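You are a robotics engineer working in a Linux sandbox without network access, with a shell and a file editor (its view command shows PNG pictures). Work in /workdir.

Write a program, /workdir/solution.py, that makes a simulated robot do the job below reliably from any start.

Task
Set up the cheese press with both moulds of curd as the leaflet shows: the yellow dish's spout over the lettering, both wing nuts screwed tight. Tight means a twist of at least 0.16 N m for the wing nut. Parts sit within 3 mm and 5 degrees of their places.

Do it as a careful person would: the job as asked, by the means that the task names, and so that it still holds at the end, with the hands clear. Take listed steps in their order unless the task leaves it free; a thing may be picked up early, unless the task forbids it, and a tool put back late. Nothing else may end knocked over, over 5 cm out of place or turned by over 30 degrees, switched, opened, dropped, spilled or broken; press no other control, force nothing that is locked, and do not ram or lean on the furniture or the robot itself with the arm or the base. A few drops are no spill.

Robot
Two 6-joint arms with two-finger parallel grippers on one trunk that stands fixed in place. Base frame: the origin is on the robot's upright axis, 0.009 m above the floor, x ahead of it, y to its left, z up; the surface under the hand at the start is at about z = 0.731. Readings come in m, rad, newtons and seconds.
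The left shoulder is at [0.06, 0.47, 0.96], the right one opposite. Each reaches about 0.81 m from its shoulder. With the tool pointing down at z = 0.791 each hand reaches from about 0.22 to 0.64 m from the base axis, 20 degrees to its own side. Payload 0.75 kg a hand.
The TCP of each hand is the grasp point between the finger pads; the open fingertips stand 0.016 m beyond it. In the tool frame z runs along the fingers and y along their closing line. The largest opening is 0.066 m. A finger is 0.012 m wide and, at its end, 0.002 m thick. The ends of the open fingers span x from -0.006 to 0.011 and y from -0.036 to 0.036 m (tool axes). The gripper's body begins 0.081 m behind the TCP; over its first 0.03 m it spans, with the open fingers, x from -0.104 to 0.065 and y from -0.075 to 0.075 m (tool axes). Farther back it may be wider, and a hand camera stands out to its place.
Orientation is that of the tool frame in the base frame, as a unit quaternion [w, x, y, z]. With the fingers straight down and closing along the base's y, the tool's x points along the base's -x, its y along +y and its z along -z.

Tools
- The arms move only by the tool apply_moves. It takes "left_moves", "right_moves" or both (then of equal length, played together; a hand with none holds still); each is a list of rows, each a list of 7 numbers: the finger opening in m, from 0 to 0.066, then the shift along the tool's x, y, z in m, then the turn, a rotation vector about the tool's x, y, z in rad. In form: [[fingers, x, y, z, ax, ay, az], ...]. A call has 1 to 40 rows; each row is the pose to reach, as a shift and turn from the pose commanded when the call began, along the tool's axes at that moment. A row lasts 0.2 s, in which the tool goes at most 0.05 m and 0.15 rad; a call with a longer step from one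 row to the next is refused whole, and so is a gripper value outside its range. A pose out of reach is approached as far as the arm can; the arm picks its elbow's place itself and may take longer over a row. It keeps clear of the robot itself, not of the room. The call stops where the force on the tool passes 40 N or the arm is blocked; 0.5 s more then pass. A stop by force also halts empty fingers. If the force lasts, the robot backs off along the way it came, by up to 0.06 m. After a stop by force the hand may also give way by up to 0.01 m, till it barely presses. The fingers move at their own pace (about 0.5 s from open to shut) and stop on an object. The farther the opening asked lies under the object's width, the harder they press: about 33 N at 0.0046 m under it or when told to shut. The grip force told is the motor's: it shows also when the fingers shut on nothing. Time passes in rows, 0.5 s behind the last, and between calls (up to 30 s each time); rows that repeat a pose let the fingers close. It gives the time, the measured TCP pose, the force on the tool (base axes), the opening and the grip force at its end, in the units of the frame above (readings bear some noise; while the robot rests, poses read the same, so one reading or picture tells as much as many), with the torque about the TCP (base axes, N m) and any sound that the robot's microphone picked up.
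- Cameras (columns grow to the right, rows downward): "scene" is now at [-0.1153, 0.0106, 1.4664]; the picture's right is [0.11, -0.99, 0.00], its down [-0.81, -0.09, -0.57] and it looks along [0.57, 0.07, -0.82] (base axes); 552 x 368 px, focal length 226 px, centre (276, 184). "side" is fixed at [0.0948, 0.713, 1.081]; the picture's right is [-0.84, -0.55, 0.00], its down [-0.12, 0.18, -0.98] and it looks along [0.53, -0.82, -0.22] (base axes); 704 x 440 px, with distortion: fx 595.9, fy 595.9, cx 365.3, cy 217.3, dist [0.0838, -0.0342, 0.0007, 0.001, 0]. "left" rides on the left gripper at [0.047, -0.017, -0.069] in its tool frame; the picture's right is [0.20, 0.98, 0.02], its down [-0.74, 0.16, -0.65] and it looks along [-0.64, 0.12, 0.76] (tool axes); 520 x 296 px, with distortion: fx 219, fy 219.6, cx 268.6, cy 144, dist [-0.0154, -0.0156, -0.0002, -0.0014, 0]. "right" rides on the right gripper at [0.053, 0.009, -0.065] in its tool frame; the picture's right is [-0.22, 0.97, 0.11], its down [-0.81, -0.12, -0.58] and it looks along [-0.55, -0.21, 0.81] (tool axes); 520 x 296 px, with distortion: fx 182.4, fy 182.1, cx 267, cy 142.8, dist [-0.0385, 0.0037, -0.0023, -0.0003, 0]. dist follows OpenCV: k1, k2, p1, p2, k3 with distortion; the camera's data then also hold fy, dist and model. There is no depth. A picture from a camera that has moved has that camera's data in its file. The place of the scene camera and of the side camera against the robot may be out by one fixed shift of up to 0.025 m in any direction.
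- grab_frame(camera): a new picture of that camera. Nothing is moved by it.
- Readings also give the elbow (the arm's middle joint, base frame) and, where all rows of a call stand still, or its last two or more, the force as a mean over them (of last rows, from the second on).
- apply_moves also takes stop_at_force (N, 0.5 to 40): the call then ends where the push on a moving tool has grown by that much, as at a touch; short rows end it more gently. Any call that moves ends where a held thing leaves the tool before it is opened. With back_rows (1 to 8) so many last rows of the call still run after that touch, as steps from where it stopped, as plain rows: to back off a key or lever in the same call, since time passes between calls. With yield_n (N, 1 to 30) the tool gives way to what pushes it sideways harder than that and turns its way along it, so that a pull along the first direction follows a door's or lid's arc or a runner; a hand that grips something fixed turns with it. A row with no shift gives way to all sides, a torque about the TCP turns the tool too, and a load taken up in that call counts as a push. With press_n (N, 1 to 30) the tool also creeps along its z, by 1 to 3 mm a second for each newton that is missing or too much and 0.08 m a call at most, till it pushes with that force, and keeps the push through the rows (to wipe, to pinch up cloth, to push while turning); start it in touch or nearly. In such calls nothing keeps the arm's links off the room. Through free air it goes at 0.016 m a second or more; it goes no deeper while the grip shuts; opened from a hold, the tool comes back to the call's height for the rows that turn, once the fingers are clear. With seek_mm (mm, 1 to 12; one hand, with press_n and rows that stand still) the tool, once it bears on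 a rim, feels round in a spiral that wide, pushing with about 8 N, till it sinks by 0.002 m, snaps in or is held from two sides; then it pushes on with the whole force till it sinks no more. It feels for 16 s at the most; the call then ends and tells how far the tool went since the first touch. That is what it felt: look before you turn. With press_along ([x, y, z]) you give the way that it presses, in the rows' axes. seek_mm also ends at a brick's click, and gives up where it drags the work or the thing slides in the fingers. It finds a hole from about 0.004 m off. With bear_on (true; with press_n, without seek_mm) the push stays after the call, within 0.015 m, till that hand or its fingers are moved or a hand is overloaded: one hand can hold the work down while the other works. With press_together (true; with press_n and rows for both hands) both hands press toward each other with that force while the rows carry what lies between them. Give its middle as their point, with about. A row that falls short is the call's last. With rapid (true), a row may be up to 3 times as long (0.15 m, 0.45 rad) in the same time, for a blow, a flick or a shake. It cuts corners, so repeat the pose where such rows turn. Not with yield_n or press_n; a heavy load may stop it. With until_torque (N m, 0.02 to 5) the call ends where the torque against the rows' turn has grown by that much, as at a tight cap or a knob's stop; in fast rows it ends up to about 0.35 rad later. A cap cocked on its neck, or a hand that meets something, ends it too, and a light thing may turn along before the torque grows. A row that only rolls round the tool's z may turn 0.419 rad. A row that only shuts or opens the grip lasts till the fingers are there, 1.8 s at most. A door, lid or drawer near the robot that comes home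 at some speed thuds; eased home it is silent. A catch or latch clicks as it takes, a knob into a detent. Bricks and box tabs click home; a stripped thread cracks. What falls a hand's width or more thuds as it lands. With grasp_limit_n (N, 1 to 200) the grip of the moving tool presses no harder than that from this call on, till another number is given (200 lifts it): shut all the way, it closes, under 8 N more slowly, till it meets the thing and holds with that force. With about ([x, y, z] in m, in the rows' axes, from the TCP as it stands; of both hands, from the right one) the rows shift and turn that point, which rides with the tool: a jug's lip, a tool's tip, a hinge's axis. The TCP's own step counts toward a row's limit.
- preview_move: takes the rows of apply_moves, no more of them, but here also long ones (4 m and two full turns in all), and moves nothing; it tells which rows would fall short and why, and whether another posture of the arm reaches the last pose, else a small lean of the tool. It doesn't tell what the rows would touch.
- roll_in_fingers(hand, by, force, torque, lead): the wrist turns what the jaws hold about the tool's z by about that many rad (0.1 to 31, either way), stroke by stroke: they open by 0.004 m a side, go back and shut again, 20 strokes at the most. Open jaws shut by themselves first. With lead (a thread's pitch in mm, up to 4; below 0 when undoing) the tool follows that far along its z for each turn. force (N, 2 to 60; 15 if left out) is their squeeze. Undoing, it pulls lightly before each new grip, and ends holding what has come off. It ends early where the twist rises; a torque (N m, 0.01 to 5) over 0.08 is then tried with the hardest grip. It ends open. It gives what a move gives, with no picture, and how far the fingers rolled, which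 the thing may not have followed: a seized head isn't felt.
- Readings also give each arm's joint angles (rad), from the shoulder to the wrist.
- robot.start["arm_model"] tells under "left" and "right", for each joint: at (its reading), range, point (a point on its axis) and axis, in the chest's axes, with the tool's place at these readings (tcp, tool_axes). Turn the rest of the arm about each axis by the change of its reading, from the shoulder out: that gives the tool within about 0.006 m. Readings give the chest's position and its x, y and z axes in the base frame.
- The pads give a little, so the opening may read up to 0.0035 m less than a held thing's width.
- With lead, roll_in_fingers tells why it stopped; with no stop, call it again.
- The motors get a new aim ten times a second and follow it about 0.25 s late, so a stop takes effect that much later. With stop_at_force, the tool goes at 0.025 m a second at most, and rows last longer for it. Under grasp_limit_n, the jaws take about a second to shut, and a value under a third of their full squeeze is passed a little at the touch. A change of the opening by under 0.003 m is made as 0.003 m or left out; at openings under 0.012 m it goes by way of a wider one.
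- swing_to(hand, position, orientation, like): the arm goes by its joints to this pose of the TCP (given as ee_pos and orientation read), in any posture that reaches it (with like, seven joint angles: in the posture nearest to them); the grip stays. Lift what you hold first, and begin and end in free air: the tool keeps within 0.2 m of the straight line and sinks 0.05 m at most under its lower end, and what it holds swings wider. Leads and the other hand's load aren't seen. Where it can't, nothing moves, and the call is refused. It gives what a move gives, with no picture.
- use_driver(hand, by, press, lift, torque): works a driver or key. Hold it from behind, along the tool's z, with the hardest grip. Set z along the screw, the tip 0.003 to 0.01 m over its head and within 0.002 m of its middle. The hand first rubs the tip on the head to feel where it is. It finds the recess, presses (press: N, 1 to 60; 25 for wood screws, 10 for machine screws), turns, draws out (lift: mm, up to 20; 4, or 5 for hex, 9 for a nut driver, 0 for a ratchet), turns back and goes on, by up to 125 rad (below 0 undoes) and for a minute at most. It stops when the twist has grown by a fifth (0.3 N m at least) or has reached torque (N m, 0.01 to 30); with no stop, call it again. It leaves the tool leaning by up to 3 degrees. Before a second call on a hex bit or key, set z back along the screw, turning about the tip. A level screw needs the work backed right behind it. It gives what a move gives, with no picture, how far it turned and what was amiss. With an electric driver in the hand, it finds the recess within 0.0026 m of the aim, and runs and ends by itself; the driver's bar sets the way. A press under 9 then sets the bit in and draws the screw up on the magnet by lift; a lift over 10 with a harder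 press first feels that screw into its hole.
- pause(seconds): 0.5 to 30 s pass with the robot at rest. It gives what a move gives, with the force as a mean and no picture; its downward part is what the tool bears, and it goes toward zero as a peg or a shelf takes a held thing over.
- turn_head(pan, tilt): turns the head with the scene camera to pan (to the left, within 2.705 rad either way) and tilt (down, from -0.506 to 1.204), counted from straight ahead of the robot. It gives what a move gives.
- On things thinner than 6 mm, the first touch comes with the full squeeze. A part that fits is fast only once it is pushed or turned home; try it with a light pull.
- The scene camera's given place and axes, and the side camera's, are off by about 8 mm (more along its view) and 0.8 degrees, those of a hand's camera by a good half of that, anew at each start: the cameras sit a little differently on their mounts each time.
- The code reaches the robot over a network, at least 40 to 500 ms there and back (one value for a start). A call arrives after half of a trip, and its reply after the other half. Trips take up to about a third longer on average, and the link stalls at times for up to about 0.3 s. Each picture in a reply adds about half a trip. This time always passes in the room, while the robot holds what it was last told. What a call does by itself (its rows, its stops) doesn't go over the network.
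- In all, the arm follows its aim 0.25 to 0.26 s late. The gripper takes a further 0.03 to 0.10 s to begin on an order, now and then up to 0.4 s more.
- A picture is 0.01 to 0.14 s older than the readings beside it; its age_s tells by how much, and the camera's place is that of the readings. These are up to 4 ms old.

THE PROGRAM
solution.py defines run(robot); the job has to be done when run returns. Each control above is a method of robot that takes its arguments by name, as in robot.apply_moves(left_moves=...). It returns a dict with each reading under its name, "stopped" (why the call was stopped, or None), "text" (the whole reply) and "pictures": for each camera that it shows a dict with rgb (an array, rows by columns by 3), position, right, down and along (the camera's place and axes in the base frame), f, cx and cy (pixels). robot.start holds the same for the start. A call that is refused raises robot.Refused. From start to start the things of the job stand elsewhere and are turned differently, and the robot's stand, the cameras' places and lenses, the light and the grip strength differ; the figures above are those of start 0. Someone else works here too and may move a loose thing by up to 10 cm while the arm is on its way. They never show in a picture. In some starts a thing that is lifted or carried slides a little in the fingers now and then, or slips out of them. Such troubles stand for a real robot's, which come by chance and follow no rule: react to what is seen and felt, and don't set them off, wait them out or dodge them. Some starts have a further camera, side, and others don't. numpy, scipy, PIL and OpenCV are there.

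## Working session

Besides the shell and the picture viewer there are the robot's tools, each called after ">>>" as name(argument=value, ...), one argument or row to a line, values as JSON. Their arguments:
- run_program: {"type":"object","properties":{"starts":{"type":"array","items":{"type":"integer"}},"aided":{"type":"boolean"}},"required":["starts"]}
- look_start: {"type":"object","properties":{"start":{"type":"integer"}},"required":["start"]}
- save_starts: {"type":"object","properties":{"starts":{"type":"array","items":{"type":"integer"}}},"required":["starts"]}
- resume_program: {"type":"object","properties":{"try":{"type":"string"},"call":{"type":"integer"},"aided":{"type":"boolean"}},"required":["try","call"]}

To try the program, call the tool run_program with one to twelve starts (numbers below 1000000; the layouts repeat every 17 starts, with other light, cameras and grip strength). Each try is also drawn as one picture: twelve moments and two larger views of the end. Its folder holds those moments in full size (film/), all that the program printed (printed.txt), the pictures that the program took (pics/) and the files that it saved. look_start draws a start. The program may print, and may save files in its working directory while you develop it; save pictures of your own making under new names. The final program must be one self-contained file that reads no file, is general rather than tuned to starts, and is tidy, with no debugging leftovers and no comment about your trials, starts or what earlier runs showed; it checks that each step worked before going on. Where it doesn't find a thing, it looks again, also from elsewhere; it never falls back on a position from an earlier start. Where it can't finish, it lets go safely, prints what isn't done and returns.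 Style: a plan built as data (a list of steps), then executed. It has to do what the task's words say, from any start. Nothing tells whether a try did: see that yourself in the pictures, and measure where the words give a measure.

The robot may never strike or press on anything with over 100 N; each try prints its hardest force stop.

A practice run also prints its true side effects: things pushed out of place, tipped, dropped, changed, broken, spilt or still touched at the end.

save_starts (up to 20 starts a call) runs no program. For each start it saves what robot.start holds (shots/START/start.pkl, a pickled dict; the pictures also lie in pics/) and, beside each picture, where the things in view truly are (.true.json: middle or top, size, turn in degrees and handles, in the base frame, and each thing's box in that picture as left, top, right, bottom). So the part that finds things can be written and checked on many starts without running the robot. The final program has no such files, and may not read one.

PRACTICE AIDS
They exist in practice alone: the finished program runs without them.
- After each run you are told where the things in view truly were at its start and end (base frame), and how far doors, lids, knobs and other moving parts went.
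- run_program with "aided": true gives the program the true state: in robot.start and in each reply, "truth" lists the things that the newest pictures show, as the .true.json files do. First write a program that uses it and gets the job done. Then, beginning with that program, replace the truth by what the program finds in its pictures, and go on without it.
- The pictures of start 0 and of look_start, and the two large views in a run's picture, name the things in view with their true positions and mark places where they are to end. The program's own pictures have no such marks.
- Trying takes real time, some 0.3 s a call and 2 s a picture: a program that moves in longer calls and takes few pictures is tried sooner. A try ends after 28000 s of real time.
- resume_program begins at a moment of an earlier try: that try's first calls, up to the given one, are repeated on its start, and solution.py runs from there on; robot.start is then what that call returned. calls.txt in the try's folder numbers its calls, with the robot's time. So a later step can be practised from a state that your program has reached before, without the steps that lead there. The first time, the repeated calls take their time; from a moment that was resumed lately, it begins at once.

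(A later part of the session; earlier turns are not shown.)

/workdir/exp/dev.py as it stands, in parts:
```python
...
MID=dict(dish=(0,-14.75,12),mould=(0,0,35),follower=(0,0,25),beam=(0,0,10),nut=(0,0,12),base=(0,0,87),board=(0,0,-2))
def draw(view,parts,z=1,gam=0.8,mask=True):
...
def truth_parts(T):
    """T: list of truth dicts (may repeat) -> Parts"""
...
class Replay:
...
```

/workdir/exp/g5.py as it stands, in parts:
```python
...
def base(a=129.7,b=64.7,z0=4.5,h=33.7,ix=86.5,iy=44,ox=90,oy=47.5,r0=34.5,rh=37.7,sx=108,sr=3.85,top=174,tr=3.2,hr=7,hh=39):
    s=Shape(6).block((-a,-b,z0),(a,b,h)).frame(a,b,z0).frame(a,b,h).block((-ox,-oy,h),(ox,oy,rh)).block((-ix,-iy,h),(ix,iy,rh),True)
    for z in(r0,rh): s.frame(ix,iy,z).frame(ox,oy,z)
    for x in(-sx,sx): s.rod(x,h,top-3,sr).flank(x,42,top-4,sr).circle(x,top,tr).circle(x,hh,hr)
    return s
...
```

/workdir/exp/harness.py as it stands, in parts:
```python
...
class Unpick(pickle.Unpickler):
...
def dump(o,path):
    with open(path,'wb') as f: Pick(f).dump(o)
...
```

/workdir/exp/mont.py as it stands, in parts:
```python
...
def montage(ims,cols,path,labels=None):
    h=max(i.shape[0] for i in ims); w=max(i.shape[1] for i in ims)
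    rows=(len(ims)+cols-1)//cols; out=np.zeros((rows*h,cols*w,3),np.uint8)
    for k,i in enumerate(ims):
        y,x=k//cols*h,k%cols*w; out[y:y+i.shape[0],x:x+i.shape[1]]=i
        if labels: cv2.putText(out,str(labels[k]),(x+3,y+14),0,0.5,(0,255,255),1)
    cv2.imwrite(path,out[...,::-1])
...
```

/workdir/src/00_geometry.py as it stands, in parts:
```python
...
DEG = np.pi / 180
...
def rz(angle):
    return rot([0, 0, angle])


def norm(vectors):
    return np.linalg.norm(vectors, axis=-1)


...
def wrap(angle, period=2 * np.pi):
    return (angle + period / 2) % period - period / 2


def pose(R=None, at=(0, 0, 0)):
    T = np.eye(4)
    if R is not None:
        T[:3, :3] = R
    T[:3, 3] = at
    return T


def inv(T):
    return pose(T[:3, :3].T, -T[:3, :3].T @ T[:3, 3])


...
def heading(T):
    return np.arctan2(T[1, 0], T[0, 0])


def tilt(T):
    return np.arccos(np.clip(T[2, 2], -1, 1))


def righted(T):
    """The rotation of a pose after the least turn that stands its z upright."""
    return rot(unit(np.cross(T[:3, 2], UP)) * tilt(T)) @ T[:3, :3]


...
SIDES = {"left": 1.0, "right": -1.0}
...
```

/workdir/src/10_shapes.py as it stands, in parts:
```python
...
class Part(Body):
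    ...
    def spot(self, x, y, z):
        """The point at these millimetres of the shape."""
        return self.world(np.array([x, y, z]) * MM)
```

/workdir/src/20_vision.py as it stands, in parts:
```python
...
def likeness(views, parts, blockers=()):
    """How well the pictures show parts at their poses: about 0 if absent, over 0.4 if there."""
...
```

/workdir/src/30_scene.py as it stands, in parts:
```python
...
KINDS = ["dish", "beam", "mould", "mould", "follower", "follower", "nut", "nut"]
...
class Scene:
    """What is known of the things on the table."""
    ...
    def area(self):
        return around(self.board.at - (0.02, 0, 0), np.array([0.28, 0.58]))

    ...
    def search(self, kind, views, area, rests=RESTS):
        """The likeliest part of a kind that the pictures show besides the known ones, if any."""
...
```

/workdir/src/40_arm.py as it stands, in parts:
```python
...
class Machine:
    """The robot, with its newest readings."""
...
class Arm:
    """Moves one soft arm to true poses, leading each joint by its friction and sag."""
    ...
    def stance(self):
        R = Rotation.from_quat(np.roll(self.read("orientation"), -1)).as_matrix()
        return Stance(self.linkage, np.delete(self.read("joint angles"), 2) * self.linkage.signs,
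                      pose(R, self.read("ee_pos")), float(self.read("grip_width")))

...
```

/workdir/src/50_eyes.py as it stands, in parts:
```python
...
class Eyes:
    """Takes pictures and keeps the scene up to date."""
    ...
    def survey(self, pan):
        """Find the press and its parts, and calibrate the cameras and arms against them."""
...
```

```bash
cd /workdir && cat src/65* src/70* exp/full.py exp/harness.py exp/dev.py exp/s8.py exp/tr.sh
```

```text
# ------------------------------------------------------------------- screwing

PITCH = 1.25 * MM
TIGHT = 0.2    # rise of the twist, in N m, at which a stroke ends
SPARE = 15 * DEG    # by how much the arc that the tool needs exceeds one stroke
# Places of the pads at a nut: millimetres out from the stud and up from the nut's foot.
WING_TIPS, ONE_WING, OVER_WINGS = np.array([(0, 16), (17, 15), (0, 36)])


def at_nut(nut, lean, angle, pinch):
    R = rz(angle) @ ry(lean) @ FINGERS_DOWN
    return pose(R, nut.at + rz(angle) @ (np.copysign(pinch[0], lean), 0, pinch[1]) * MM - R @ PAD)


class Spanner:
    """One arm that turns one nut about its stud, stroke by stroke, with a fixed lean.

    An upright tool makes half turns, holding the wings' tips. One that has to lean to
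    reach the stud makes quarter turns, and pinches one wing on every other stroke.
    """

    def __init__(self, hands, nut):
        self.hands, self.eyes, self.scene, self.nut = hands, hands.eyes, hands.scene, nut
        cost, self.arm, self.lean, self.stroke, low = min(self.options(), key=lambda way: way[0])
        if cost >= NEVER:
            raise Setback("no arm can turn the nut")
        self.end, self.high = low + SPARE / 2, low + self.stroke + SPARE
        self.angle = self.home = None

    def options(self):
        angles = np.arange(0, 360, 5) * DEG
        for arm, lean in product(self.hands.arms, np.arange(-55, 56, 5) * DEG):
            beyond = rz(arm.linkage.bearing(self.nut.at))[:, 0] * 8 * MM - 8 * MM * UP
            tools = np.array([shifted(at_nut(self.nut, lean, angle, WING_TIPS), beyond)
                              for angle in angles])
            costs = strain(arm.linkage, tools, 0.03)
            for index in np.flatnonzero(costs < NEVER):
                balls = np.r_[carried(tools[index], GRIPPER_BALLS),
                              link_balls(arm.linkage, arm.linkage.solve(tools[index]))]
                costs[index] += NEVER * (self.scene.gaps(balls).min() < 0.008)
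            for stroke, toil in ((np.pi, 0), (np.pi / 2, 4)):
                count = round((stroke + SPARE) / angles[1]) + 1
                worst = np.max([np.roll(costs, -index) for index in range(count)], 0)
                yield worst.min() + toil, arm, lean, stroke, angles[worst.argmin()]

    def tool(self, angle, pinch):
        return at_nut(self.nut, self.lean, angle, pinch)

    def next_grip(self):
        """The angle and pinch from which the wings allow the longest stroke."""
        across = heading(self.nut.T) + np.pi / 2
        angle = self.high - (self.high - across) % self.stroke
        return angle, WING_TIPS if abs(wrap(angle - across, np.pi)) < 0.1 else ONE_WING

    def hover(self):
        """Rise and turn back to where the next stroke begins."""
        angle, _ = self.next_grip()
        tools = line(self.arm.T, self.tool(self.angle, OVER_WINGS), 0.01, 0.1)
        tools += [self.tool(between, OVER_WINGS) for between in
                  np.linspace(self.angle, angle, int(abs(angle - self.angle) / 0.13) + 2)[1:]]
        self.arm.follow(self.arm.joints(np.array(tools)))
        self.angle = angle

    def look(self):
        """Find the nut and its wings; tell how far it stands over the beam."""
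        nut, scene = self.nut, self.scene
        nut.T = before = pose(righted(nut.T), nut.at)
        guesses = [nut.T @ pose(rz(angle * DEG)) for angle in range(30, 180, 30)]
        seen, found = self.eyes.locate(self.arm, nut, ON_STUD, guesses), nut.T
        if seen < 0.4:
            nut.T = before
            if self.eyes.inspect([self.arm], nut) < 0.2:
                scene.lose(nut)
            raise Setback("lost sight of the nut")
        scene.move_press(shifted(scene.base.T, twist(before, found)[:3] * (1, 1, 0)))
        nut.T = found
        self.eyes.inspect([self.arm], nut)
        return scene.seated["beam", 0].local(nut.at)[2] - BEAM_TOP * MM

    def approach(self):
        self.hands.park(self.hands.planner.other(self.arm))
        self.arm.opening, (self.angle, _) = OPEN, self.next_grip()
        self.hands.go(self.arm, self.arm.joints(self.tool(self.angle, OVER_WINGS)))
        self.look()
        self.home = self.nut.at

    def take(self):
        """Grip the wings; tell whether the fingers have met them."""
        angle, pinch = self.next_grip()
        if abs(angle - self.angle) > SPARE:
            self.hover()
        self.angle = angle
        self.arm.reach(self.tool(angle, pinch), 3.5 * MM)
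        return self.arm.grip(0) > MM

    def turn(self):
        """Make one stroke, easing the press back to its place; tell if the twist stopped it."""
        arm, nut, start, by = self.arm, self.nut, self.arm.T, self.angle - self.end
        drift = np.clip(0.7 * (self.home - nut.at), -2.5 * MM, 2.5 * MM)
        drift[2] = -PITCH * by / (2 * np.pi)
        tools = [shifted(turned(start, rz(-share * by), nut.at), share * drift)
                 for share in np.linspace(0, 1, int(by / 0.1) + 2)[1:]]
        try:
            arm.follow(arm.joints(np.array(tools)), free=False, until_torque=TIGHT)
            resisted = False
        except Stopped as stop:
            resisted = "torque" in str(stop)
        by = np.pi / 2 - wrap(heading(arm.T) - heading(start) + np.pi / 2)
        self.angle -= by
        nut.T = nut.T @ pose(rz(-by))
        return resisted

    def tighten(self):
        """Turn the nut till it is down on the beam and has stopped two strokes running."""
        self.approach()
        stops = 0
        for _ in range(50):
            gripped, start = self.take(), self.angle
            resisted = gripped and self.turn()
            stops = resisted + stops * (start - self.angle < 25 * DEG)
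            self.arm.grip(OPEN)
            self.hover()
            if self.look() < 3.5 * MM and stops >= 2:
                return
        raise Setback("the nut does not get tight")
# ------------------------------------------------------------------------ job

ATTEMPTS = 6
LEFT, MIDDLE, RIGHT = -1, 0, 1


@dataclass(frozen=True)
class Step:
    words: str
    action: str
    place: tuple = ()


def build_plan():
    def on_both_sides(words, action, kind):
        return [Step(words.format(name), action, (kind, side))
                for name, side in (("left", LEFT), ("right", RIGHT))]

    return [
        Step("find the press and its parts", "survey"),
        Step("put the dish on the base, spout over the lettering", "seat", ("dish", MIDDLE)),
        *on_both_sides("stand the {} mould in the dish", "seat", "mould"),
        *on_both_sides("put a follower on the {} curd", "seat", "follower"),
        Step("lower the beam over the studs", "seat", ("beam", MIDDLE)),
        *on_both_sides("put a wing nut on the {} stud", "seat", "nut"),
        *on_both_sides("screw the {} wing nut tight", "tighten", "nut"),
        Step("take the hands away", "withdraw"),
    ]


class Job:
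    """Executes a plan; an action returns only after it has seen or felt that it worked."""

    def __init__(self, robot):
        machine = Machine(robot)
        self.eyes = Eyes(machine, [Arm(machine, side) for side in SIDES])
        self.hands = self.searcher = None
        self.done, self.failures = set(), Counter()
        self.setbacks = 0    # since the last step that worked

    def survey(self):
        if self.hands is None:
            views = self.eyes.survey(pan=-0.1 + 0.25 * np.sin(2 * self.setbacks))
            self.hands = Hands(self.eyes)
            self.searcher = Searcher(self.hands)
            self.searcher.read_lettering(views)

    def seat(self, kind, side):
        self.searcher.take_stock(thorough=self.setbacks > 0)
        self.hands.fit(kind, side)

    def tighten(self, kind, side):
        self.searcher.take_stock(thorough=self.setbacks > 0)
        Spanner(self.hands, self.hands.scene.seated[kind, side]).tighten()

    def withdraw(self):
        self.hands.park_both()

    def pending(self, plan):
        return [step for step in plan if step not in self.done
                or step.place and step.place not in self.hands.scene.seated]

    def attempt(self, step):
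        try:
            getattr(self, step.action)(*step.place)
        except (Setback, ValueError, cv2.error) as setback:
            print(f"Could not {step.words}: {setback}.")
            self.failures[step] += 1
            self.setbacks += 1
            if self.hands:
                self.hands.recover()
        else:
            self.done.add(step)
            self.setbacks = 0

    def execute(self, plan):
        while (steps := self.pending(plan)) and self.failures[steps[0]] < ATTEMPTS:
            self.attempt(steps[0])
        if steps and self.hands:
            with suppress(Setback):
                self.withdraw()
        return steps


def run(robot):
    undone = Job(robot).execute(build_plan())
    if undone:
        print("Not done:", "; ".join(step.words for step in undone))
    else:
        print("The press is set up and both wing nuts are tight.")
def run(robot):
    J=begin(robot); trace(); J=J or Job(REC); t0=time.time()
    att=Job.attempt
    def attempt(s,step):
        note(REC.n,'#### ',step.words,'clock',s.eyes.machine.readings['clock'],'cpu %.0f real %.0f'%(time.process_time(),time.time()-t0)); att(s,step); dump(s,f'state{REC.n}.pkl')
    Job.attempt=attempt
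    rec=Hands.recover
    def recover(s):
        import traceback,sys; e=sys.exc_info()[1]; note(REC.n,'SETBACK',repr(e),[f'{f.name}:{f.lineno}' for f in traceback.extract_tb(e.__traceback__) if f.name!='f'][2:]); rec(s)
    Hands.recover=recover
    turn=Spanner.turn; look=Spanner.look
    def tturn(s):
        a=s.angle; w=s.arm.stance().width*1e3; r=turn(s); note(REC.n,'turn %s lean %.0f w %.1f by %.0f'%(s.arm.side,s.lean/DEG,w,(a-s.angle)/DEG),r); return r
    def tlook(s):
        g=look(s); t=truth('nut'); b=truth('base') or truth('beam')
        if t and b: t=min(t,key=lambda t:norm(t[0]-s.nut.at)); note(REC.n,'gap %.1f'%(g*1e3),t[0],'rel %d'%((t[1]-b[0][1])%180))
        else: note(REC.n,'gap %.1f rel %d'%(g*1e3,(heading(s.nut.T)-heading(s.scene.base.T))/DEG%180))
        return g
    Spanner.turn=tturn; Spanner.look=tlook
    lose=Scene.lose
    Scene.lose=lambda s,p:(note(REC.n,'LOST',p.kind,p.at*1e3),lose(s,p))
    add=Searcher.add_likeliest
    def tadd(s,kind,views,area):
        n=len(s.scene.parts); add(s,kind,views,area); note(REC.n,'SEARCH',kind,[(p.at*1e3,round(tilt(p.T)/DEG),round(likeness(views,[p],s.scene.parts),2)) for p in s.scene.parts[n:]],truth(kind))
    Searcher.add_likeliest=tadd
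    let=Scene.lettering
    def tlet(s,v): r=let(s,v); note(REC.n,'lettering %.2f'%r); return r
    Scene.lettering=tlet
    plan=[p for p in build_plan() if p.action not in os.environ.get('SKIP',SKIP)]
    print('undone',[p.words for p in J.execute(plan)][:1]); note(REC.n,'#### end cpu %.0f real %.0f'%(time.process_time(),time.time()-t0))
SKIP=''
import pickle,os,time
np.set_printoptions(precision=1,suppress=True,linewidth=200,legacy='1.25')
NAMES={'whey dish':'dish','filled curd mould':'mould','wooden follower':'follower','press beam':'beam','wing nut':'nut','cheese press base':'base','press parts board':'board'}
MID=dict(dish=(0,-14.75,12),mould=(0,0,35),follower=(0,0,25),beam=(0,0,10),nut=(0,0,12),base=(0,0,87),board=(0,0,-2))
class Rec:
    def __init__(s,robot): s.r=robot; s.n=0; s.start=robot.start; s.Refused=robot.Refused; s.truth=robot.start.get('truth'); s.log=open('log.txt','w'); s.tape=open('tape.pkl','wb'); s.keep(s.start)
    def keep(s,r): pickle.dump((s.n,dict(r,pictures={c:{k:v for k,v in p.items() if k!='rgb'} for c,p in (r.get('pictures') or {}).items()})),s.tape); s.tape.flush()
    def __getattr__(s,name):
        def f(**k):
            s.n+=1; r=getattr(s.r,name)(**k); s.truth=r.get('truth',s.truth); s.keep(r)
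            if name!='grab_frame':
                h=k.get('hand') or ('left' if 'left_moves' in k else 'right')
                print(s.n,name,h,{a:(len(b) if 'moves' in a else b) for a,b in k.items() if a not in('hand','like','orientation','position')},*[r.get(a) for a in('clock','stopped',h+'_ee_pos',h+'_force',h+'_moment',h+'_grip_width',h+'_grasp_force')],[l for l in r['text'].split('\n') if not l.startswith(('left','right','chest','head','clock'))],file=s.log,flush=True)
            return r
        return f
class Pick(pickle.Pickler):
    def persistent_id(s,o):
        if isinstance(o,Rec): return 'robot'
        if (isinstance(o,type) or type(o).__name__=='function') and globals().get(o.__name__) is o and o.__module__==Rec.__module__: return o.__name__
        if isinstance(o,Shape): return ('shape',[k for k in SHAPES if SHAPES[k] is o][0])
class Unpick(pickle.Unpickler):
    def persistent_load(s,i): return REC if i=='robot' else SHAPES[i[1]] if isinstance(i,tuple) else globals()[i]
def dump(o,path):
    with open(path,'wb') as f: Pick(f).dump(o)
def checkpoint(state):
    dump(state,f'state{REC.n}.pkl'); print('checkpoint',REC.n)
def begin(robot):
    """returns the restored state when resuming, else None"""
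    global REC; REC=Rec(robot)
    if robot.start.get('clock',1)>0:
        run,n=open('/workdir/tmp/resume.txt').read().split(); REC.n=int(n)
        return Unpick(open(f'/workdir/runs/{run}/state{n}.pkl','rb')).load()
def truth(kind): return [(t['centre'],t['yaw'],t['tilt']) for t in REC.truth or [] if NAMES.get(t['name'])==kind]
def draw(view,parts,z=2,gam=0.8):
    im=cv2.resize((255*(view.image/255)**gam).astype(np.uint8),None,fx=z,fy=z,interpolation=cv2.INTER_CUBIC)
    for p in parts:
        L,uv,t,w=view.outline(p,parts)
        for u,tt in zip(uv,t):
            a=((u+.5)*z-.5)*16; cv2.line(im,tuple((a-tt*10).astype(int).tolist()),tuple((a+tt*10).astype(int).tolist()),(0,255,255),1,cv2.LINE_AA,4)
    return im
def snap(view,parts,name=''): cv2.imwrite(f'v{REC.n:04d}{name}.jpg',draw(view,parts)[...,::-1])
def trace():
    """print and snap what the eyes fit"""
    import builtins; F=open('trace.txt','w'); globals()['note']=print=lambda *a,**k:builtins.print(*a,file=F,flush=True)
    LAST=[]; old_view=Eyes.view
    def view(s,arm): v=old_view(s,arm); LAST.append(v); return v
    Eyes.view=view
    def tr(p):
        t=truth(p.kind); c=p.spot(*MID[p.kind])
        if not t: return 'no truth'
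        t=min(t,key=lambda t:norm(t[0]-c)); b=truth('base'); o=f'err {(c-t[0])*1e3} tilt {tilt(p.T)/DEG:.1f}/{t[2]}'
        return o
    def wrapf(cls,name,after):
        old=getattr(cls,name)
        def f(s,*a,**k):
            r=old(s,*a,**k); after(s,r,*a,**k); return r
        setattr(cls,name,f)
    def loc(s,r,arm,part,*a,**k):
        print(REC.n,'locate',part.kind,round(r,2),tr(part),'w %.1f'%(arm.stance().width*1e3),('pad',part.local(apply(arm.T,PAD))*1e3) if arm.load else '',flush=True); snap(LAST[-1],[part]); LAST.clear()
    def ins(s,r,arms,part,*a,**k):
        b=s.scene.base; print(REC.n,'inspect',part.kind,round(r,2),b.local(part.at)*1e3,'%.1f'%(wrap(heading(part.T)-heading(b.T),np.pi)/DEG),tr(part),'| base',tr(b).split(' tilt')[0],flush=True)
        for i,v in enumerate(LAST[-len(arms):]): snap(v,list({part,*s.scene.seated.values()}),'ab'[i])
        LAST.clear()
    wrapf(Eyes,'locate',loc); wrapf(Eyes,'inspect',ins)
    wrapf(Planner,'transfer',lambda s,t,part,*a:print(REC.n,'== transfer',part.kind,t.arm.side,'pad',apply(t.grasp.T,PAD)*1e3,'lean %.0f cant %.0f cost %.1f'%(180-tilt(t.tool)/DEG,np.arcsin(t.tool[2,1])/DEG,t.cost),'' if t.stopover is None else t.stopover[:3,3]*1e3,flush=True))
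"""offline helpers: load src into this namespace"""
import glob,pickle,time,sys,os
sys.path.insert(0,'/workdir/exp')
from mont import montage
exec(compile(''.join(open(f).read() for f in sorted(glob.glob('/workdir/src/*.py'))),'/workdir/tmp/all.py','exec'))
open('/workdir/tmp/all.py','w').write(''.join(open(f).read() for f in sorted(glob.glob('/workdir/src/*.py'))))
np.set_printoptions(precision=2,suppress=True,linewidth=170,legacy='1.25')
NAMES={'whey dish':'dish','filled curd mould':'mould','wooden follower':'follower','press beam':'beam','wing nut':'nut','cheese press base':'base','press parts board':'board'}
MID=dict(dish=(0,-14.75,12),mould=(0,0,35),follower=(0,0,25),beam=(0,0,10),nut=(0,0,12),base=(0,0,87),board=(0,0,-2))
def draw(view,parts,z=1,gam=0.8,mask=True):
    im=(255*(view.image/255)**gam).astype(np.uint8)
    if mask: im[view.clear==0]=im[view.clear==0]*0.7+(0,0,70)
    im=cv2.resize(im,None,fx=z,fy=z,interpolation=cv2.INTER_CUBIC)
    for p in parts:
        L,uv,t,w=view.outline(p,parts)
        for u,tt in zip(uv,t):
            a=((u+.5)*z-.5)*16; cv2.line(im,tuple((a-tt*10).astype(int).tolist()),tuple((a+tt*10).astype(int).tolist()),(0,255,255),1,cv2.LINE_AA,4)
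    return im
def stance_of(r,h,link):
    w,x,y,z=r[h+'_orientation']
    return Stance(link,np.delete(r[h+'_joint angles'],2)*link.signs,pose(Rotation.from_quat([x,y,z,w]).as_matrix(),r[h+'_ee_pos']),r[h+'_grip_width'])
def truth_parts(T):
    """T: list of truth dicts (may repeat) -> Parts"""
    out=[];seen=[]
    b=[t for t in T if t['name']=='press parts board']; g=Gauge(b[0]['size'][0]/.9 if b else .96)
    for t in T:
        if t['name'] not in NAMES: continue
        k=NAMES[t['name']]; c=np.array(t['centre'])
        if any(k==a and norm(c-d)<.01 for a,d in seen): continue
        seen.append((k,c)); R=rz(t['yaw']*DEG); p=Part(k,pose(R,c-R@np.array(MID[k])*MM*g.scale),g); p.t=t; out.append(p)
    return out
exec(open('/workdir/exp/harness.py').read().split('def draw')[0])
np.set_printoptions(precision=2)
class Replay:
    class Refused(Exception): pass
    def __init__(s,run):
        s.dir=glob.glob('/workdir/runs/'+run)[0]; f=open(s.dir+'/tape.pkl','rb'); s.tape={}
        while True:
            try: n,r=pickle.load(f); s.tape[n]=r
            except EOFError: break
        s.n=s.n0=min(s.tape); s.start=s.tape[s.n]
        files=sorted((f for f in glob.glob(s.dir+'/pics/*.png') if not os.path.basename(f).startswith('000_')),key=lambda f:int(os.path.basename(f).split('_')[0]))
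        shots=[n for n in sorted(s.tape) if n>s.n0 and s.tape[n]['pictures']]; s.files=dict(zip(shots,files[-len(shots):]))
    def reply(s,n):
        r=s.tape[n]
        return dict(r,pictures={c:dict(p,rgb=cv2.imread(s.files[n])[...,::-1]) for c,p in r['pictures'].items()}) if n in s.files else r
    def __getattr__(s,name):
        if name.startswith("__"): raise AttributeError(name)
        def f(**k): s.n+=1; return s.reply(s.n)
        return f
def restore(run,n):
    global REC; REC=Replay(run); REC.n=n; return Unpick(open(f'{REC.dir}/state{n}.pkl','rb')).load()
def views_at(H,ns):
    """hand views taken at these call numbers of the restored run"""
    E=getattr(H,'eyes',H); out=[]
    for n in ns:
        [E.machine.readings.update(REC.tape[k]) for k in sorted(REC.tape) if k<n]; REC.n=n-1; cam=list(REC.tape[n]['pictures'])[0]; E.machine.robot=REC
        out.append(E.view([a for a in E.arms if a.side==cam][0]))
    return out
from dev import *
for s in sys.argv[1:]:
    t0=time.time(); R=Replay(s); m=Machine(R); e=Eyes(m,[Arm(m,h) for h in SIDES]); e.survey(); W=e.scene
    tp=truth_parts([t for n in sorted(R.tape)[:R.n] for t in R.tape[n].get('truth',[])])
    A=np.array([p.spot(*MID[p.kind]) for p in W.parts]); B=np.array([min((t.t['centre'] for t in tp if t.kind==p.kind),key=lambda c:norm(c-a)) for p,a in zip(W.parts,A)])
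    Q=Rotation.align_vectors(B-B.mean(0),A-A.mean(0))[0]; E=Q.apply(A-A.mean(0))-(B-B.mean(0))
    print(s,round(time.time()-t0),len(W.parts),' '.join(f'{p.kind[:2]}{norm(e)*1e3:.1f}/{tilt(p.T)/DEG:.0f}' for p,e in zip(W.parts,E)),flush=True)
#!/bin/bash
# tr.sh RUN [from] [to]: compact trace
awk -v a=${2:-0} -v b=${3:-99999} '$1>=a && $1<=b' /workdir/runs/$1/trace.txt | sed "s/  */ /g; s/\[ /[/g; s/inspect //; s/('pad', array(/pad/; s/))//; s/ | base err/ b/" | cut -c1-${W:-120}
```

```bash
cd /workdir && cat exp/s9.py; ls tmp/*.pkl; ls runs | tr '\n' ' '; cat exp/mont.py exp/v.py; du -sh runs; df -h . | tail -1
```

```text
"""survey offline, keep views + scene -> tmp/svN.pkl"""
from dev import *
import dev
RUN={s:(f'014_start{s}' if s in(3,6,7,8,11,12,13,14) else f'005_start{s}') for s in range(17)}
RUN.update({0:'018_start0',9:'018_start9',10:'018_start10',13:'018_start13'})
for s in map(int,sys.argv[1:]):
    try:
        R=Replay(RUN[s]); m=Machine(R); e=Eyes(m,[Arm(m,h) for h in SIDES]); V=[]
        old=Eyes.tour; e.tour=lambda a:(V.extend(old(e,a)),V[-8:])[1]
        e.survey(); b=e.scene.base; I=[]
        X,Y=np.meshgrid(np.arange(-130,130,1.),np.arange(70,-70,-1.))
        P=b.world(np.dstack([X,Y,0*X+33.8])*MM)
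        V.sort(key=lambda v:-v.sees(v.project(P)[0]).mean()/norm(v.at-b.at))
        for v in V[:5]:
            px=v.project(P)[0]; I.append((v.sample(px)*v.sees(px)[...,None]).astype(np.uint8))
        cv2.imwrite(f'/workdir/tmp/let{s}.png',np.hstack(I)[...,::-1])
        for v in V: v.__dict__.pop('field',None)
        pickle.dump((V,e.scene),open(f'/workdir/tmp/sv{s}.pkl','wb'))
    except Exception as ex: print(s,repr(ex))
tmp/cal0.pkl
tmp/cal1.pkl
tmp/cal10.pkl
tmp/cal15.pkl
tmp/cal16.pkl
tmp/cal2.pkl
tmp/cal4.pkl
tmp/cal5.pkl
tmp/cal9.pkl
tmp/close10.pkl
tmp/close14.pkl
tmp/dim.pkl
tmp/fing.pkl
tmp/poses.pkl
tmp/sv0.pkl
tmp/sv10.pkl
tmp/sv11.pkl
tmp/sv12.pkl
tmp/sv13.pkl
tmp/sv14.pkl
tmp/sv3.pkl
tmp/sv6.pkl
tmp/sv7.pkl
tmp/sv8.pkl
tmp/sv9.pkl
tmp/w0.pkl
tmp/w1.pkl
tmp/w10.pkl
tmp/w15.pkl
tmp/w16.pkl
tmp/w2.pkl
tmp/w4.pkl
tmp/w5.pkl
tmp/w9.pkl
002_start0 003_start13 003_start6 004_start2 005_start0 005_start1 005_start10 005_start15 005_start16 005_start2 005_start4 005_start5 005_start9 006_start0 007_start0 008_start0 009_start0 010_start2 011_start2 012_start2 013_start2 014_start11 014_start12 014_start13 014_start14 014_start3 014_start6 014_start7 014_start8 015_start0 015_start10 015_start13 015_start9 016_start10 016_start14 017_start0 017_start10 017_start13 017_start9 018_start0 018_start10 018_start13 018_start9 019_start0 020_start0 021_start0 022_start0 023_start0 024_start0 026_start18 026_start19 026_start23 026_start26 import pickle,sys,cv2,numpy as np
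def montage(ims,cols,path,labels=None):
    h=max(i.shape[0] for i in ims); w=max(i.shape[1] for i in ims)
    rows=(len(ims)+cols-1)//cols; out=np.zeros((rows*h,cols*w,3),np.uint8)
    for k,i in enumerate(ims):
        y,x=k//cols*h,k%cols*w; out[y:y+i.shape[0],x:x+i.shape[1]]=i
        if labels: cv2.putText(out,str(labels[k]),(x+3,y+14),0,0.5,(0,255,255),1)
    cv2.imwrite(path,out[...,::-1])
if __name__=='__main__':
    d=pickle.load(open(sys.argv[1]+'/data.pkl','rb'))
    S=[(i,s) for i,s in enumerate(d['shots']) if s['tag'] in sys.argv[2].split(',') and s['cam'] in('left','right')]
    montage([s['rgb'] for i,s in S],int(sys.argv[3]) if len(sys.argv)>3 else 3,'tmp/m.png',[i for i,s in S])
"""v.py run cols scale names... [crop x0,y0,x1,y1 by env C]: montage of saved pictures -> tmp/m.png"""
import sys,cv2,glob,os
sys.path.insert(0,'/workdir/exp')
from mont import montage
run=glob.glob('/workdir/runs/'+sys.argv[1])[0]; F=[f for n in sys.argv[4:] for f in sorted(glob.glob(f'{run}/v{int(n):04d}*.jpg' if n.isdigit() else f'{run}/{n}'))]
I=[cv2.imread(f)[...,::-1] for f in F]
if os.environ.get('C'):
    x0,y0,x1,y1=map(int,os.environ['C'].split(',')); I=[i[y0:y1,x0:x1] for i in I]
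k=float(sys.argv[3]); montage([cv2.resize(i,None,fx=k,fy=k,interpolation=cv2.INTER_AREA if k<1 else cv2.INTER_CUBIC) for i in I],int(sys.argv[2]),'/workdir/tmp/m.png',[os.path.basename(f)[:-4] for f in F])
1.6G	runs
/dev/vda        252G  4.1G   78G   6% /
```

```bash
cd /workdir && cat > exp/s10.py <<'EOF'
"""survey offline up to the part search; keep views + scene + truth -> tmp/su_RUN.pkl"""
from dev import *
import dev
class Done(Exception): pass
for s in sys.argv[1:]:
    try:
        R=Replay(s); m=Machine(R); e=Eyes(m,[Arm(m,h) for h in SIDES]); K={}
        def stop(sc,kind,views,area,rests=None): K.update(scene=sc,views=views); raise Done
        old=Scene.search; Scene.search=stop
        try: e.survey(-0.1)
        except Done: pass
        Scene.search=old
        T=[t for n in sorted(R.tape)[:R.n] for t in R.tape[n].get('truth',[])]
        for v in K['views']: v.__dict__.pop('field',None)
        dump((K['views'],K['scene'],T),f'/workdir/tmp/su_{s}.pkl'); print(s,'ok',flush=True)
    except Exception as ex: print(s,repr(ex),flush=True)
EOF
cd exp; (python s10.py 026_start18 026_start19 026_start23 026_start26 018_start0 018_start9 018_start10 018_start13 &
python s10.py 014_start3 014_start6 014_start7 014_start8 014_start11 014_start12 014_start14 005_start1; wait)
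```

```text
014_start3 ok
026_start18 ok
014_start6 ok
026_start19 ok
014_start7 ok
026_start23 ok
014_start8 ok
026_start26 ok
014_start11 ok
018_start0 ok
014_start12 ok
018_start9 ok
014_start14 ok
005_start1 FileNotFoundError(2, 'No such file or directory')
018_start10 ok
018_start13 ok
```

```bash
cd /workdir && cat > exp/s11.py <<'EOF'
"""part search on saved surveys"""
from dev import *
import dev
def load(s):
    dev.REC=None; return Unpick(open(f'/workdir/tmp/su_{s}.pkl','rb')).load()
def aligned(W,T):
    tp=truth_parts(T); b=[t for t in tp if t.kind=='base'][0]; 
    if abs(wrap(heading(b.T)-heading(W.base.T)))>2: b.T=b.T@pose(rz(np.pi))
    C=pose(righted(W.base.T),W.base.at)@inv(b.T)
    for t in tp: t.T=C@t.T; t.gauge=W.gauge
    return tp
if __name__=='__main__':
  for s in sys.argv[1:]:
    t0=time.time(); V,W,T=load(s); tp=aligned(W,T); o=[]
    for kind in KINDS:
        p=W.search(kind,V,W.area())
        if p is None: o.append(kind[:2]+' MISSING'); continue
        e=min(norm(t.spot(*MID[kind])-p.spot(*MID[kind])) for t in tp if t.kind==kind)
        o.append(f'{kind[:2]} {likeness(V,[p],W.parts):.2f} e{e*1e3:.0f} t{tilt(p.T)/DEG:.0f}'); W.parts.append(p)
    print(s,round(time.time()-t0),' | '.join(o),flush=True)
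EOF
cd exp; (python s11.py 026_start18 026_start19 026_start23 026_start26 018_start0 018_start9 018_start10 018_start13 &
python s11.py 014_start3 014_start6 014_start7 014_start8 014_start11 014_start12 014_start14; wait)
```

```text
014_start3 36 di 0.76 e4 t0 | be 0.84 e1 t2 | mo 0.70 e4 t0 | mo 0.67 e3 t1 | fo 0.85 e2 t0 | fo 0.76 e3 t1 | nu 0.50 e3 t3 | nu 0.48 e3 t1
026_start18 38 di 0.70 e3 t1 | be 0.68 e5 t0 | mo 0.58 e3 t2 | mo 0.46 e9 t9 | fo 0.65 e1 t18 | fo 0.54 e3 t19 | nu MISSING | nu MISSING
014_start6 36 di 0.75 e2 t0 | be 0.83 e1 t1 | mo 0.74 e2 t1 | mo 0.73 e1 t0 | fo 0.80 e1 t0 | fo 0.74 e2 t0 | nu 0.59 e1 t2 | nu 0.59 e1 t1
026_start19 34 di 0.75 e3 t0 | be 0.79 e2 t3 | mo 0.68 e2 t0 | mo MISSING | fo 0.85 e2 t0 | fo 0.75 e2 t0 | nu 0.52 e1 t1 | nu 0.39 e3 t3
014_start7 33 di 0.73 e3 t0 | be 0.89 e0 t1 | mo 0.72 e1 t1 | mo 0.69 e2 t1 | fo 0.86 e1 t0 | fo 0.74 e2 t0 | nu 0.61 e1 t1 | nu 0.54 e1 t0
026_start23 35 di 0.77 e2 t0 | be 0.85 e1 t2 | mo 0.71 e2 t1 | mo 0.69 e2 t0 | fo 0.80 e1 t1 | fo 0.75 e2 t1 | nu 0.60 e1 t2 | nu 0.56 e1 t4
014_start8 35 di 0.75 e0 t1 | be 0.86 e1 t0 | mo 0.66 e0 t0 | mo 0.70 e0 t1 | fo 0.75 e0 t1 | fo 0.72 e0 t0 | nu 0.58 e1 t1 | nu 0.56 e1 t0
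026_start26 38 di 0.75 e1 t7 | be 0.80 e1 t3 | mo 0.73 e1 t0 | mo 0.69 e1 t1 | fo 0.80 e2 t1 | fo 0.77 e2 t1 | nu 0.46 e2 t2 | nu 0.44 e4 t4
014_start11 36 di 0.75 e2 t1 | be 0.85 e1 t1 | mo 0.73 e2 t1 | mo 0.68 e2 t0 | fo 0.78 e1 t1 | fo 0.67 e2 t1 | nu 0.53 e1 t1 | nu 0.51 e2 t2
018_start0 36 di 0.75 e2 t6 | be 0.85 e2 t0 | mo 0.70 e1 t0 | mo 0.68 e3 t1 | fo 0.82 e1 t0 | fo 0.73 e3 t1 | nu 0.60 e2 t1 | nu 0.53 e1 t1
014_start12 38 di 0.75 e2 t0 | be 0.85 e1 t1 | mo 0.71 e1 t1 | mo 0.69 e2 t0 | fo 0.82 e1 t0 | fo 0.81 e1 t0 | nu 0.62 e1 t0 | nu 0.45 e1 t1
018_start9 39 di 0.76 e2 t7 | be 0.78 e2 t2 | mo 0.73 e2 t0 | mo 0.65 e1 t1 | fo 0.83 e3 t0 | fo 0.81 e2 t0 | nu 0.50 e2 t1 | nu 0.48 e4 t1
014_start14 38 di 0.76 e2 t1 | be 0.86 e0 t1 | mo 0.74 e2 t0 | mo 0.73 e2 t2 | fo 0.78 e1 t1 | fo 0.74 e1 t1 | nu 0.55 e1 t2 | nu 0.48 e1 t9
018_start10 38 di 0.76 e3 t0 | be 0.85 e2 t1 | mo 0.68 e1 t1 | mo 0.69 e3 t23 | fo 0.79 e2 t0 | fo 0.72 e4 t1 | nu 0.59 e2 t2 | nu 0.51 e3 t0
018_start13 37 di 0.76 e2 t6 | be 0.89 e1 t1 | mo 0.71 e2 t1 | mo 0.71 e1 t0 | fo 0.79 e3 t0 | fo 0.78 e2 t0 | nu 0.57 e1 t1 | nu 0.52 e3 t6
```

```bash
cd /workdir/exp && cat > s12.py <<'EOF'
from s11 import *
V,W,T=load(sys.argv[1]); tp=aligned(W,T)
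for t in tp: print(t.kind,t.at,[round(likeness([v],[t],tp),2) for v in V])
print(W.gauge.scale,[t['size'][0]/.9 for t in T if t['name']=='press parts board'][:1])
for v in (V[1],V[9]): print(v.stance.linkage.errors*1e3)
montage([draw(v,[W.board,W.base]+[t for t in tp if t.kind not in('board','base')]) for v in V[1:]],4,'/workdir/tmp/m.png',range(1,17))
EOF
python s12.py 026_start18
```

```text
dish [0.45 0.13 0.75] [0.67, 0.58, 0.63, 0.63, 0.71, 0.69, 0.71, 0.71, 0.66, 0.0, 0.0, 0.04, 0.68, 0.13, 0.7, 0.74, 0.0]
mould [ 0.41 -0.27  0.75] [0.61, 0.0, 0.0, 0.19, 0.49, 0.0, 0.0, 0.0, 0.0, 0.0, 0.03, 0.0, 0.0, 0.32, 0.68, 0.69, 0.61]
follower [ 0.36 -0.03  0.74] [0.5, 0.0, 0.0, 0.39, 0.24, 0.0, 0.74, 0.5, 0.0, 0.0, 0.0, 0.08, 0.43, 0.0, 0.55, 0.47, 0.0]
mould [ 0.46 -0.48  0.75] [0.65, 0.0, 0.0, 0.0, 0.71, 0.0, 0.0, 0.0, 0.0, 0.18, 0.0, 0.3, 0.0, 0.51, 0.67, 0.66, 0.63]
follower [0.69 0.24 0.74] [0.45, 0.0, 0.31, 0.4, 0.46, 0.37, 0.45, 0.52, 0.41, 0.0, -0.07, 0.0, 0.4, 0.0, 0.51, 0.0, 0.0]
beam [ 0.61 -0.17  0.75] [0.8, 0.0, 0.07, 0.36, 0.75, 0.8, 0.87, 0.83, 0.0, 0.28, -0.04, 0.24, 0.87, 0.26, 0.92, 0.85, 0.52]
nut [ 0.54 -0.31  0.75] [0.18, 0.0, 0.0, 0.0, 0.45, 0.0, 0.09, 0.0, 0.0, 0.05, 0.04, 0.13, 0.0, 0.04, 0.2, 0.55, 0.34]
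nut [ 0.66 -0.38  0.75] [0.09, 0.0, 0.27, 0.35, 0.35, 0.0, 0.29, 0.0, 0.0, 0.0, -0.03, 0.23, 0.0, 0.13, 0.0, 0.38, 0.0]
base [ 0.49 -0.09  0.75] [0.7, 0.0, 0.0, 0.67, 0.74, 0.73, 0.82, 0.84, 0.0, 0.2, 0.54, 0.44, 0.82, 0.27, 0.81, 0.74, 0.68]
board [ 0.53 -0.09  0.75] [0.89, 0.94, 0.9, 0.89, 0.86, 0.9, 0.89, 0.92, 0.9, 0.51, 0.25, 0.61, 0.94, 0.44, 0.9, 0.92, 0.7]
0.9970714902776616 [0.9866666666666667]
[ 23.87 -10.48 -15.64 -50.87   4.35 -28.6    1.44   0.97   3.09  -0.62   8.61   0.89   0.6   -0.21   1.43   0.01  -0.29]
[-27.35 -51.63 -10.79  74.01 -10.65  61.29  -0.5   -0.61  -3.88  -6.41  39.79   2.32   1.98  -0.01  -5.16   6.11   0.61]
```

View /workdir/tmp/m.png

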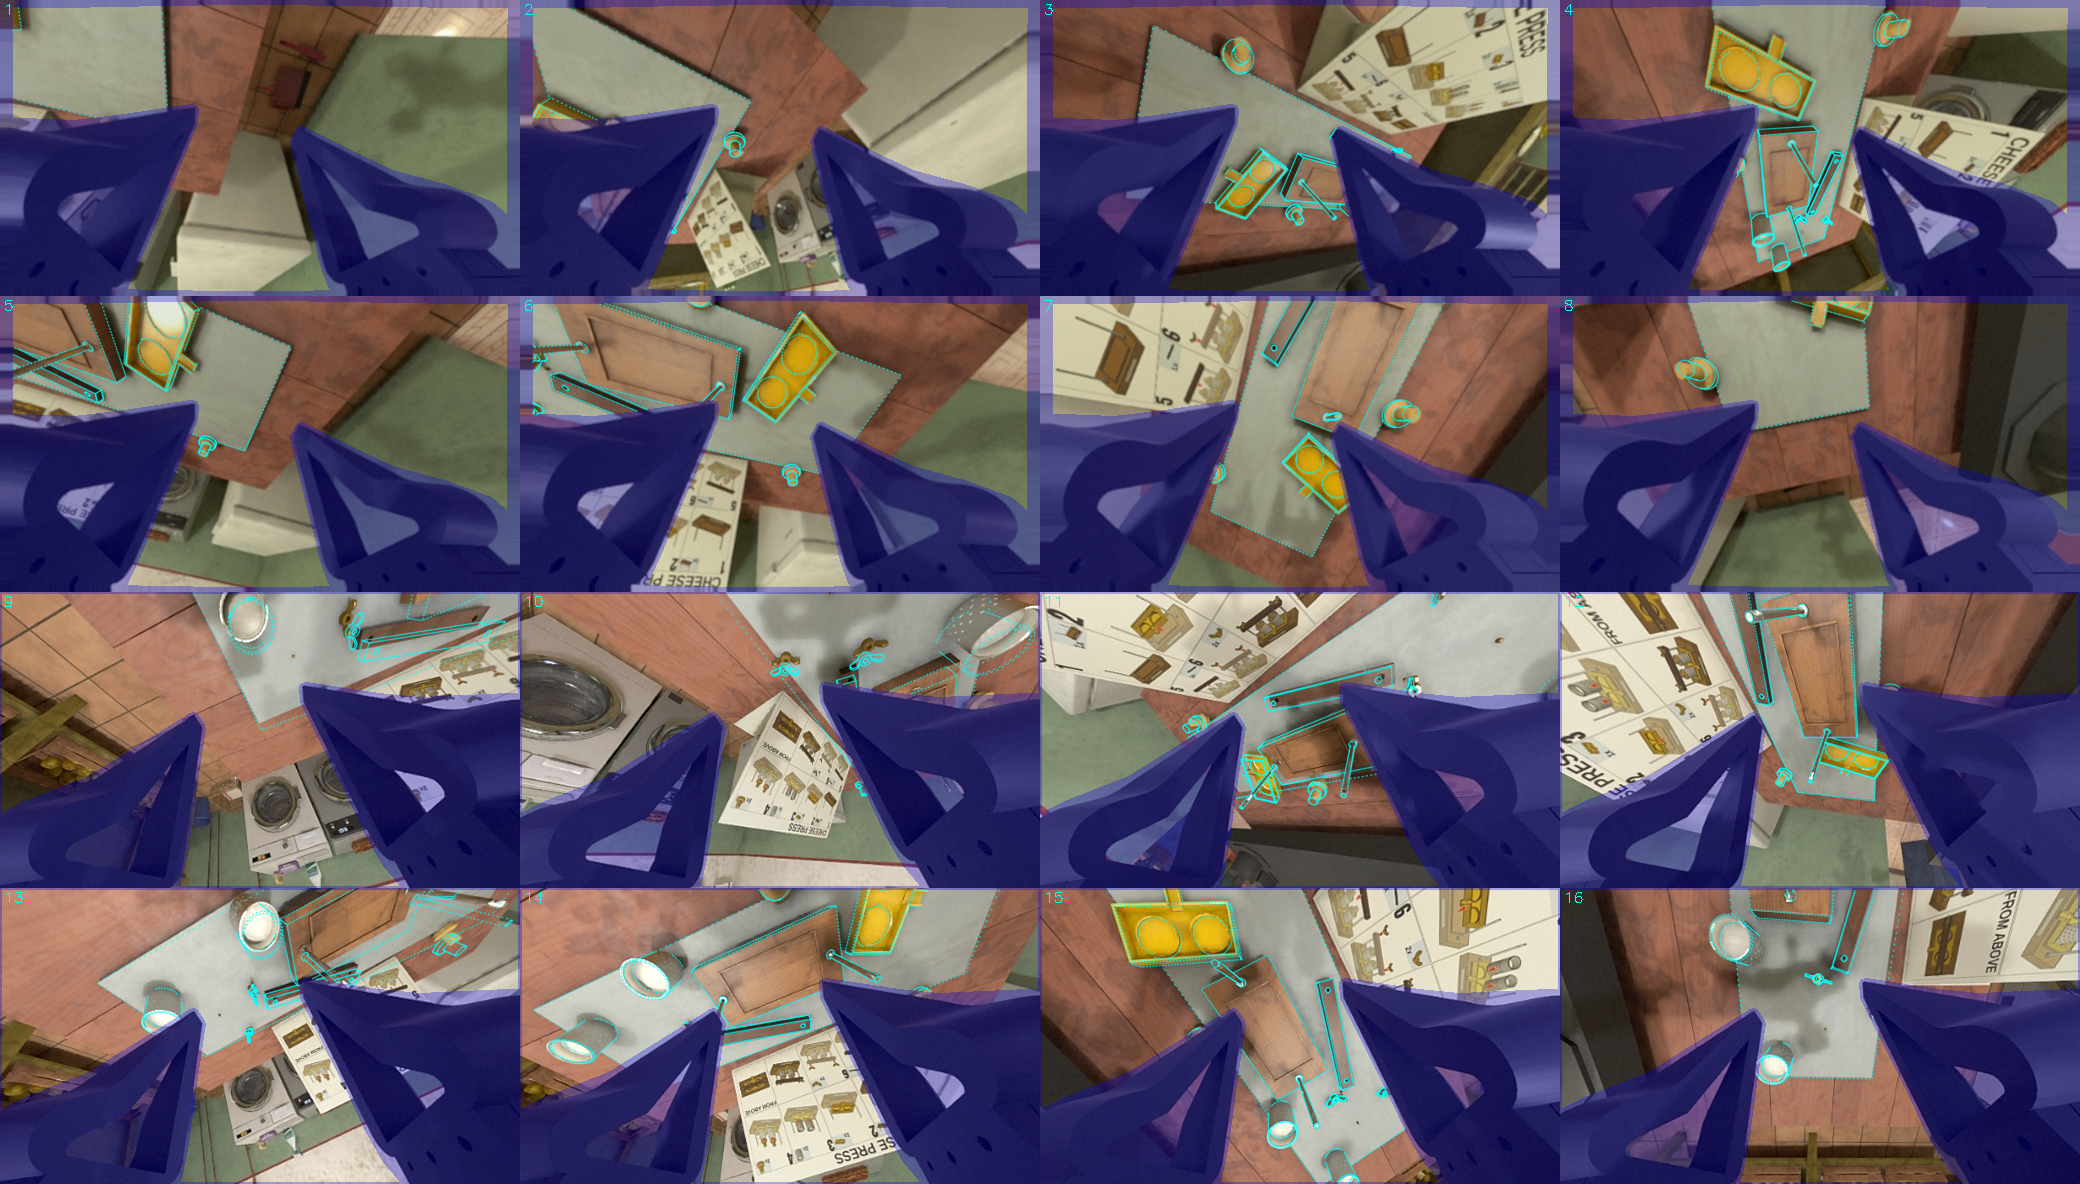

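```bash
cd /workdir/exp && cat > s13.py <<'EOF'
from s11 import *
np.set_printoptions(precision=0)
for f in sorted(glob.glob('/workdir/tmp/su_*.pkl')):
    s=f.split('su_')[1][:-4]; V,W,T=load(s)
    for vs in (V[1:9],V[9:]):
        print(s,vs[0].stance.linkage.errors[:11]*1e3,' '.join('%.2f'%likeness([v],[W.board,W.base],[W.base]) for v in vs))
EOF
python s13.py
```

```text
014_start11 [-15.  -1.  -5.  30.  -6.  28.  -0.  -2.   0.   1.   2.] 0.86 0.69 0.77 0.77 0.81 0.83 0.84 0.70
014_start11 [  8.   4. -13. -40.  26.  53.   1.   1.   1.  -3.   5.] 0.93 0.85 0.81 0.84 0.80 0.84 0.84 0.86
014_start12 [-12.   1.   0.   5. -41.   7.  -2.   0.   0.   2.  -3.] 0.78 0.73 0.80 0.79 0.78 0.84 0.83 0.66
014_start12 [-22.   4.   1.  34.  26. -41.   0.  -1.   1.   1.  -2.] 0.89 0.82 0.75 0.79 0.81 0.84 0.87 0.86
014_start14 [ -2.   0.  -9.  -4.  13. -36.  -0.  -1.  -0.  -0.   3.] 0.76 0.72 0.77 0.77 0.81 0.77 0.82 0.80
014_start14 [ -2.   5.  -2. -10.  19. -36.  -0.   0.   2.  -1.  -1.] 0.83 0.85 0.76 0.81 0.76 0.79 0.82 0.84
014_start3 [-10.  -1.  10.   5. -16.  53.  -0.  -0.   1.   1.  -0.] 0.84 0.80 0.81 0.87 0.78 0.77 0.80 0.61
014_start3 [ -1.  -3.   4. -12.  17. -56.  -1.  -0.   0.  -1.   1.] 0.92 0.89 0.86 0.79 0.88 0.85 0.86 0.93
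014_start6 [-24.  -0.  -1.  92.   8. -44.  -1.  -0.   0.   6.  -0.] 0.73 0.71 0.86 0.81 0.63 0.77 0.82 0.57
014_start6 [-13.   2. -11.  66.  -7.   0.   1.  -0.   0.   2.   3.] 0.73 0.88 0.81 0.82 0.87 0.86 0.89 0.87
014_start7 [ 5. -5.  6. 23. 36.  3. -1.  2. -0.  1.  0.] 0.84 0.82 0.82 0.83 0.64 0.78 0.80 0.53
014_start7 [-7. -3. -4. 69. -9. 65. -0. -1.  0.  2.  3.] 0.91 0.95 0.83 0.81 0.86 0.85 0.82 0.93
014_start8 [  3.   3.  -8.  10.  50. -66.   0.  -1.  -0.   2.   0.] 0.83 0.74 0.73 0.74 0.72 0.82 0.83 0.61
014_start8 [ 20.   1. -13. -42.  19.  46.   0.   1.   1.  -2.   6.] 0.92 0.88 0.73 0.77 0.84 0.81 0.82 0.83
018_start0 [ 13.  -3.  -4. -76.  -2. -42.  -0.   3.  -2.  -3.  -1.] 0.86 0.79 0.78 0.73 0.78 0.78 0.79 0.75
018_start0 [-25.   1.  -0.  42.  54.  12.   1.  -3.   1.   3.   2.] 0.88 0.77 0.88 0.84 0.83 0.81 0.85 0.85
018_start10 [-13.  -5.   7.  47. -20.  65.  -1.   0.   0.   1.  -0.] 0.83 0.85 0.83 0.83 0.82 0.84 0.84 0.78
018_start10 [ -9.  -4.   3.  44. -23.  34.  -1.   0.   2.   3.   3.] 0.83 0.80 0.81 0.75 0.71 0.78 0.81 0.81
018_start13 [  7.  -3.   5.  -5.  19. -13.  -0.   1.  -1.   0.  -2.] 0.90 0.94 0.82 0.79 0.76 0.79 0.85 0.94
018_start13 [  7.   4.   7.   3. -23.  21.  -1.  -1.   2.   0.  -5.] 0.88 0.88 0.85 0.86 0.89 0.83 0.83 0.88
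018_start9 [ -6.  -3.   6.   7. -10.  40.   0.  -0.  -0.  -1.   0.] 0.72 0.75 0.72 0.69 0.75 0.81 0.82 0.55
018_start9 [  7.   5.  -3. -22.  13.  38.   1.   0.   1.  -2.  -1.] 0.82 0.72 0.74 0.73 0.83 0.79 0.78 0.82
026_start18 [ 24. -10. -16. -51.   4. -29.   1.   1.   3.  -1.   9.] 0.94 0.82 0.74 0.73 0.81 0.81 0.86 0.81
026_start18 [-27. -52. -11.  74. -11.  61.  -1.  -1.  -4.  -6.  40.] 0.43 0.34 0.50 0.85 0.34 0.81 0.72 0.61
026_start19 [-20.  -9.  14.  80. -31. -16.   1.  -2.  -1.   3.  -3.] 0.52 0.60 0.67 0.70 0.79 0.73 0.73 0.67
026_start19 [ 10.   1. -12. -18. -34.  25.  -1.   2.   2.   1.   8.] 0.92 0.75 0.76 0.67 0.80 0.72 0.78 0.83
026_start23 [-24.  -2.  -1.  93.   8. -44.  -0.  -1.   0.   6.   1.] 0.58 0.71 0.87 0.82 0.72 0.81 0.83 0.66
026_start23 [-13.   2.  -9.  64.  -9.   0.   0.  -0.   1.   3.   3.] 0.83 0.91 0.82 0.81 0.86 0.84 0.86 0.87
026_start26 [ -6.  -3.   8.   8. -13.  41.  -0.  -0.  -0.   0.   1.] 0.63 0.77 0.75 0.72 0.78 0.81 0.88 0.61
026_start26 [ 10.   5.  -3. -23.  13.  37.   1.  -1.   1.  -1.  -0.] 0.82 0.80 0.74 0.69 0.80 0.79 0.72 0.81
```

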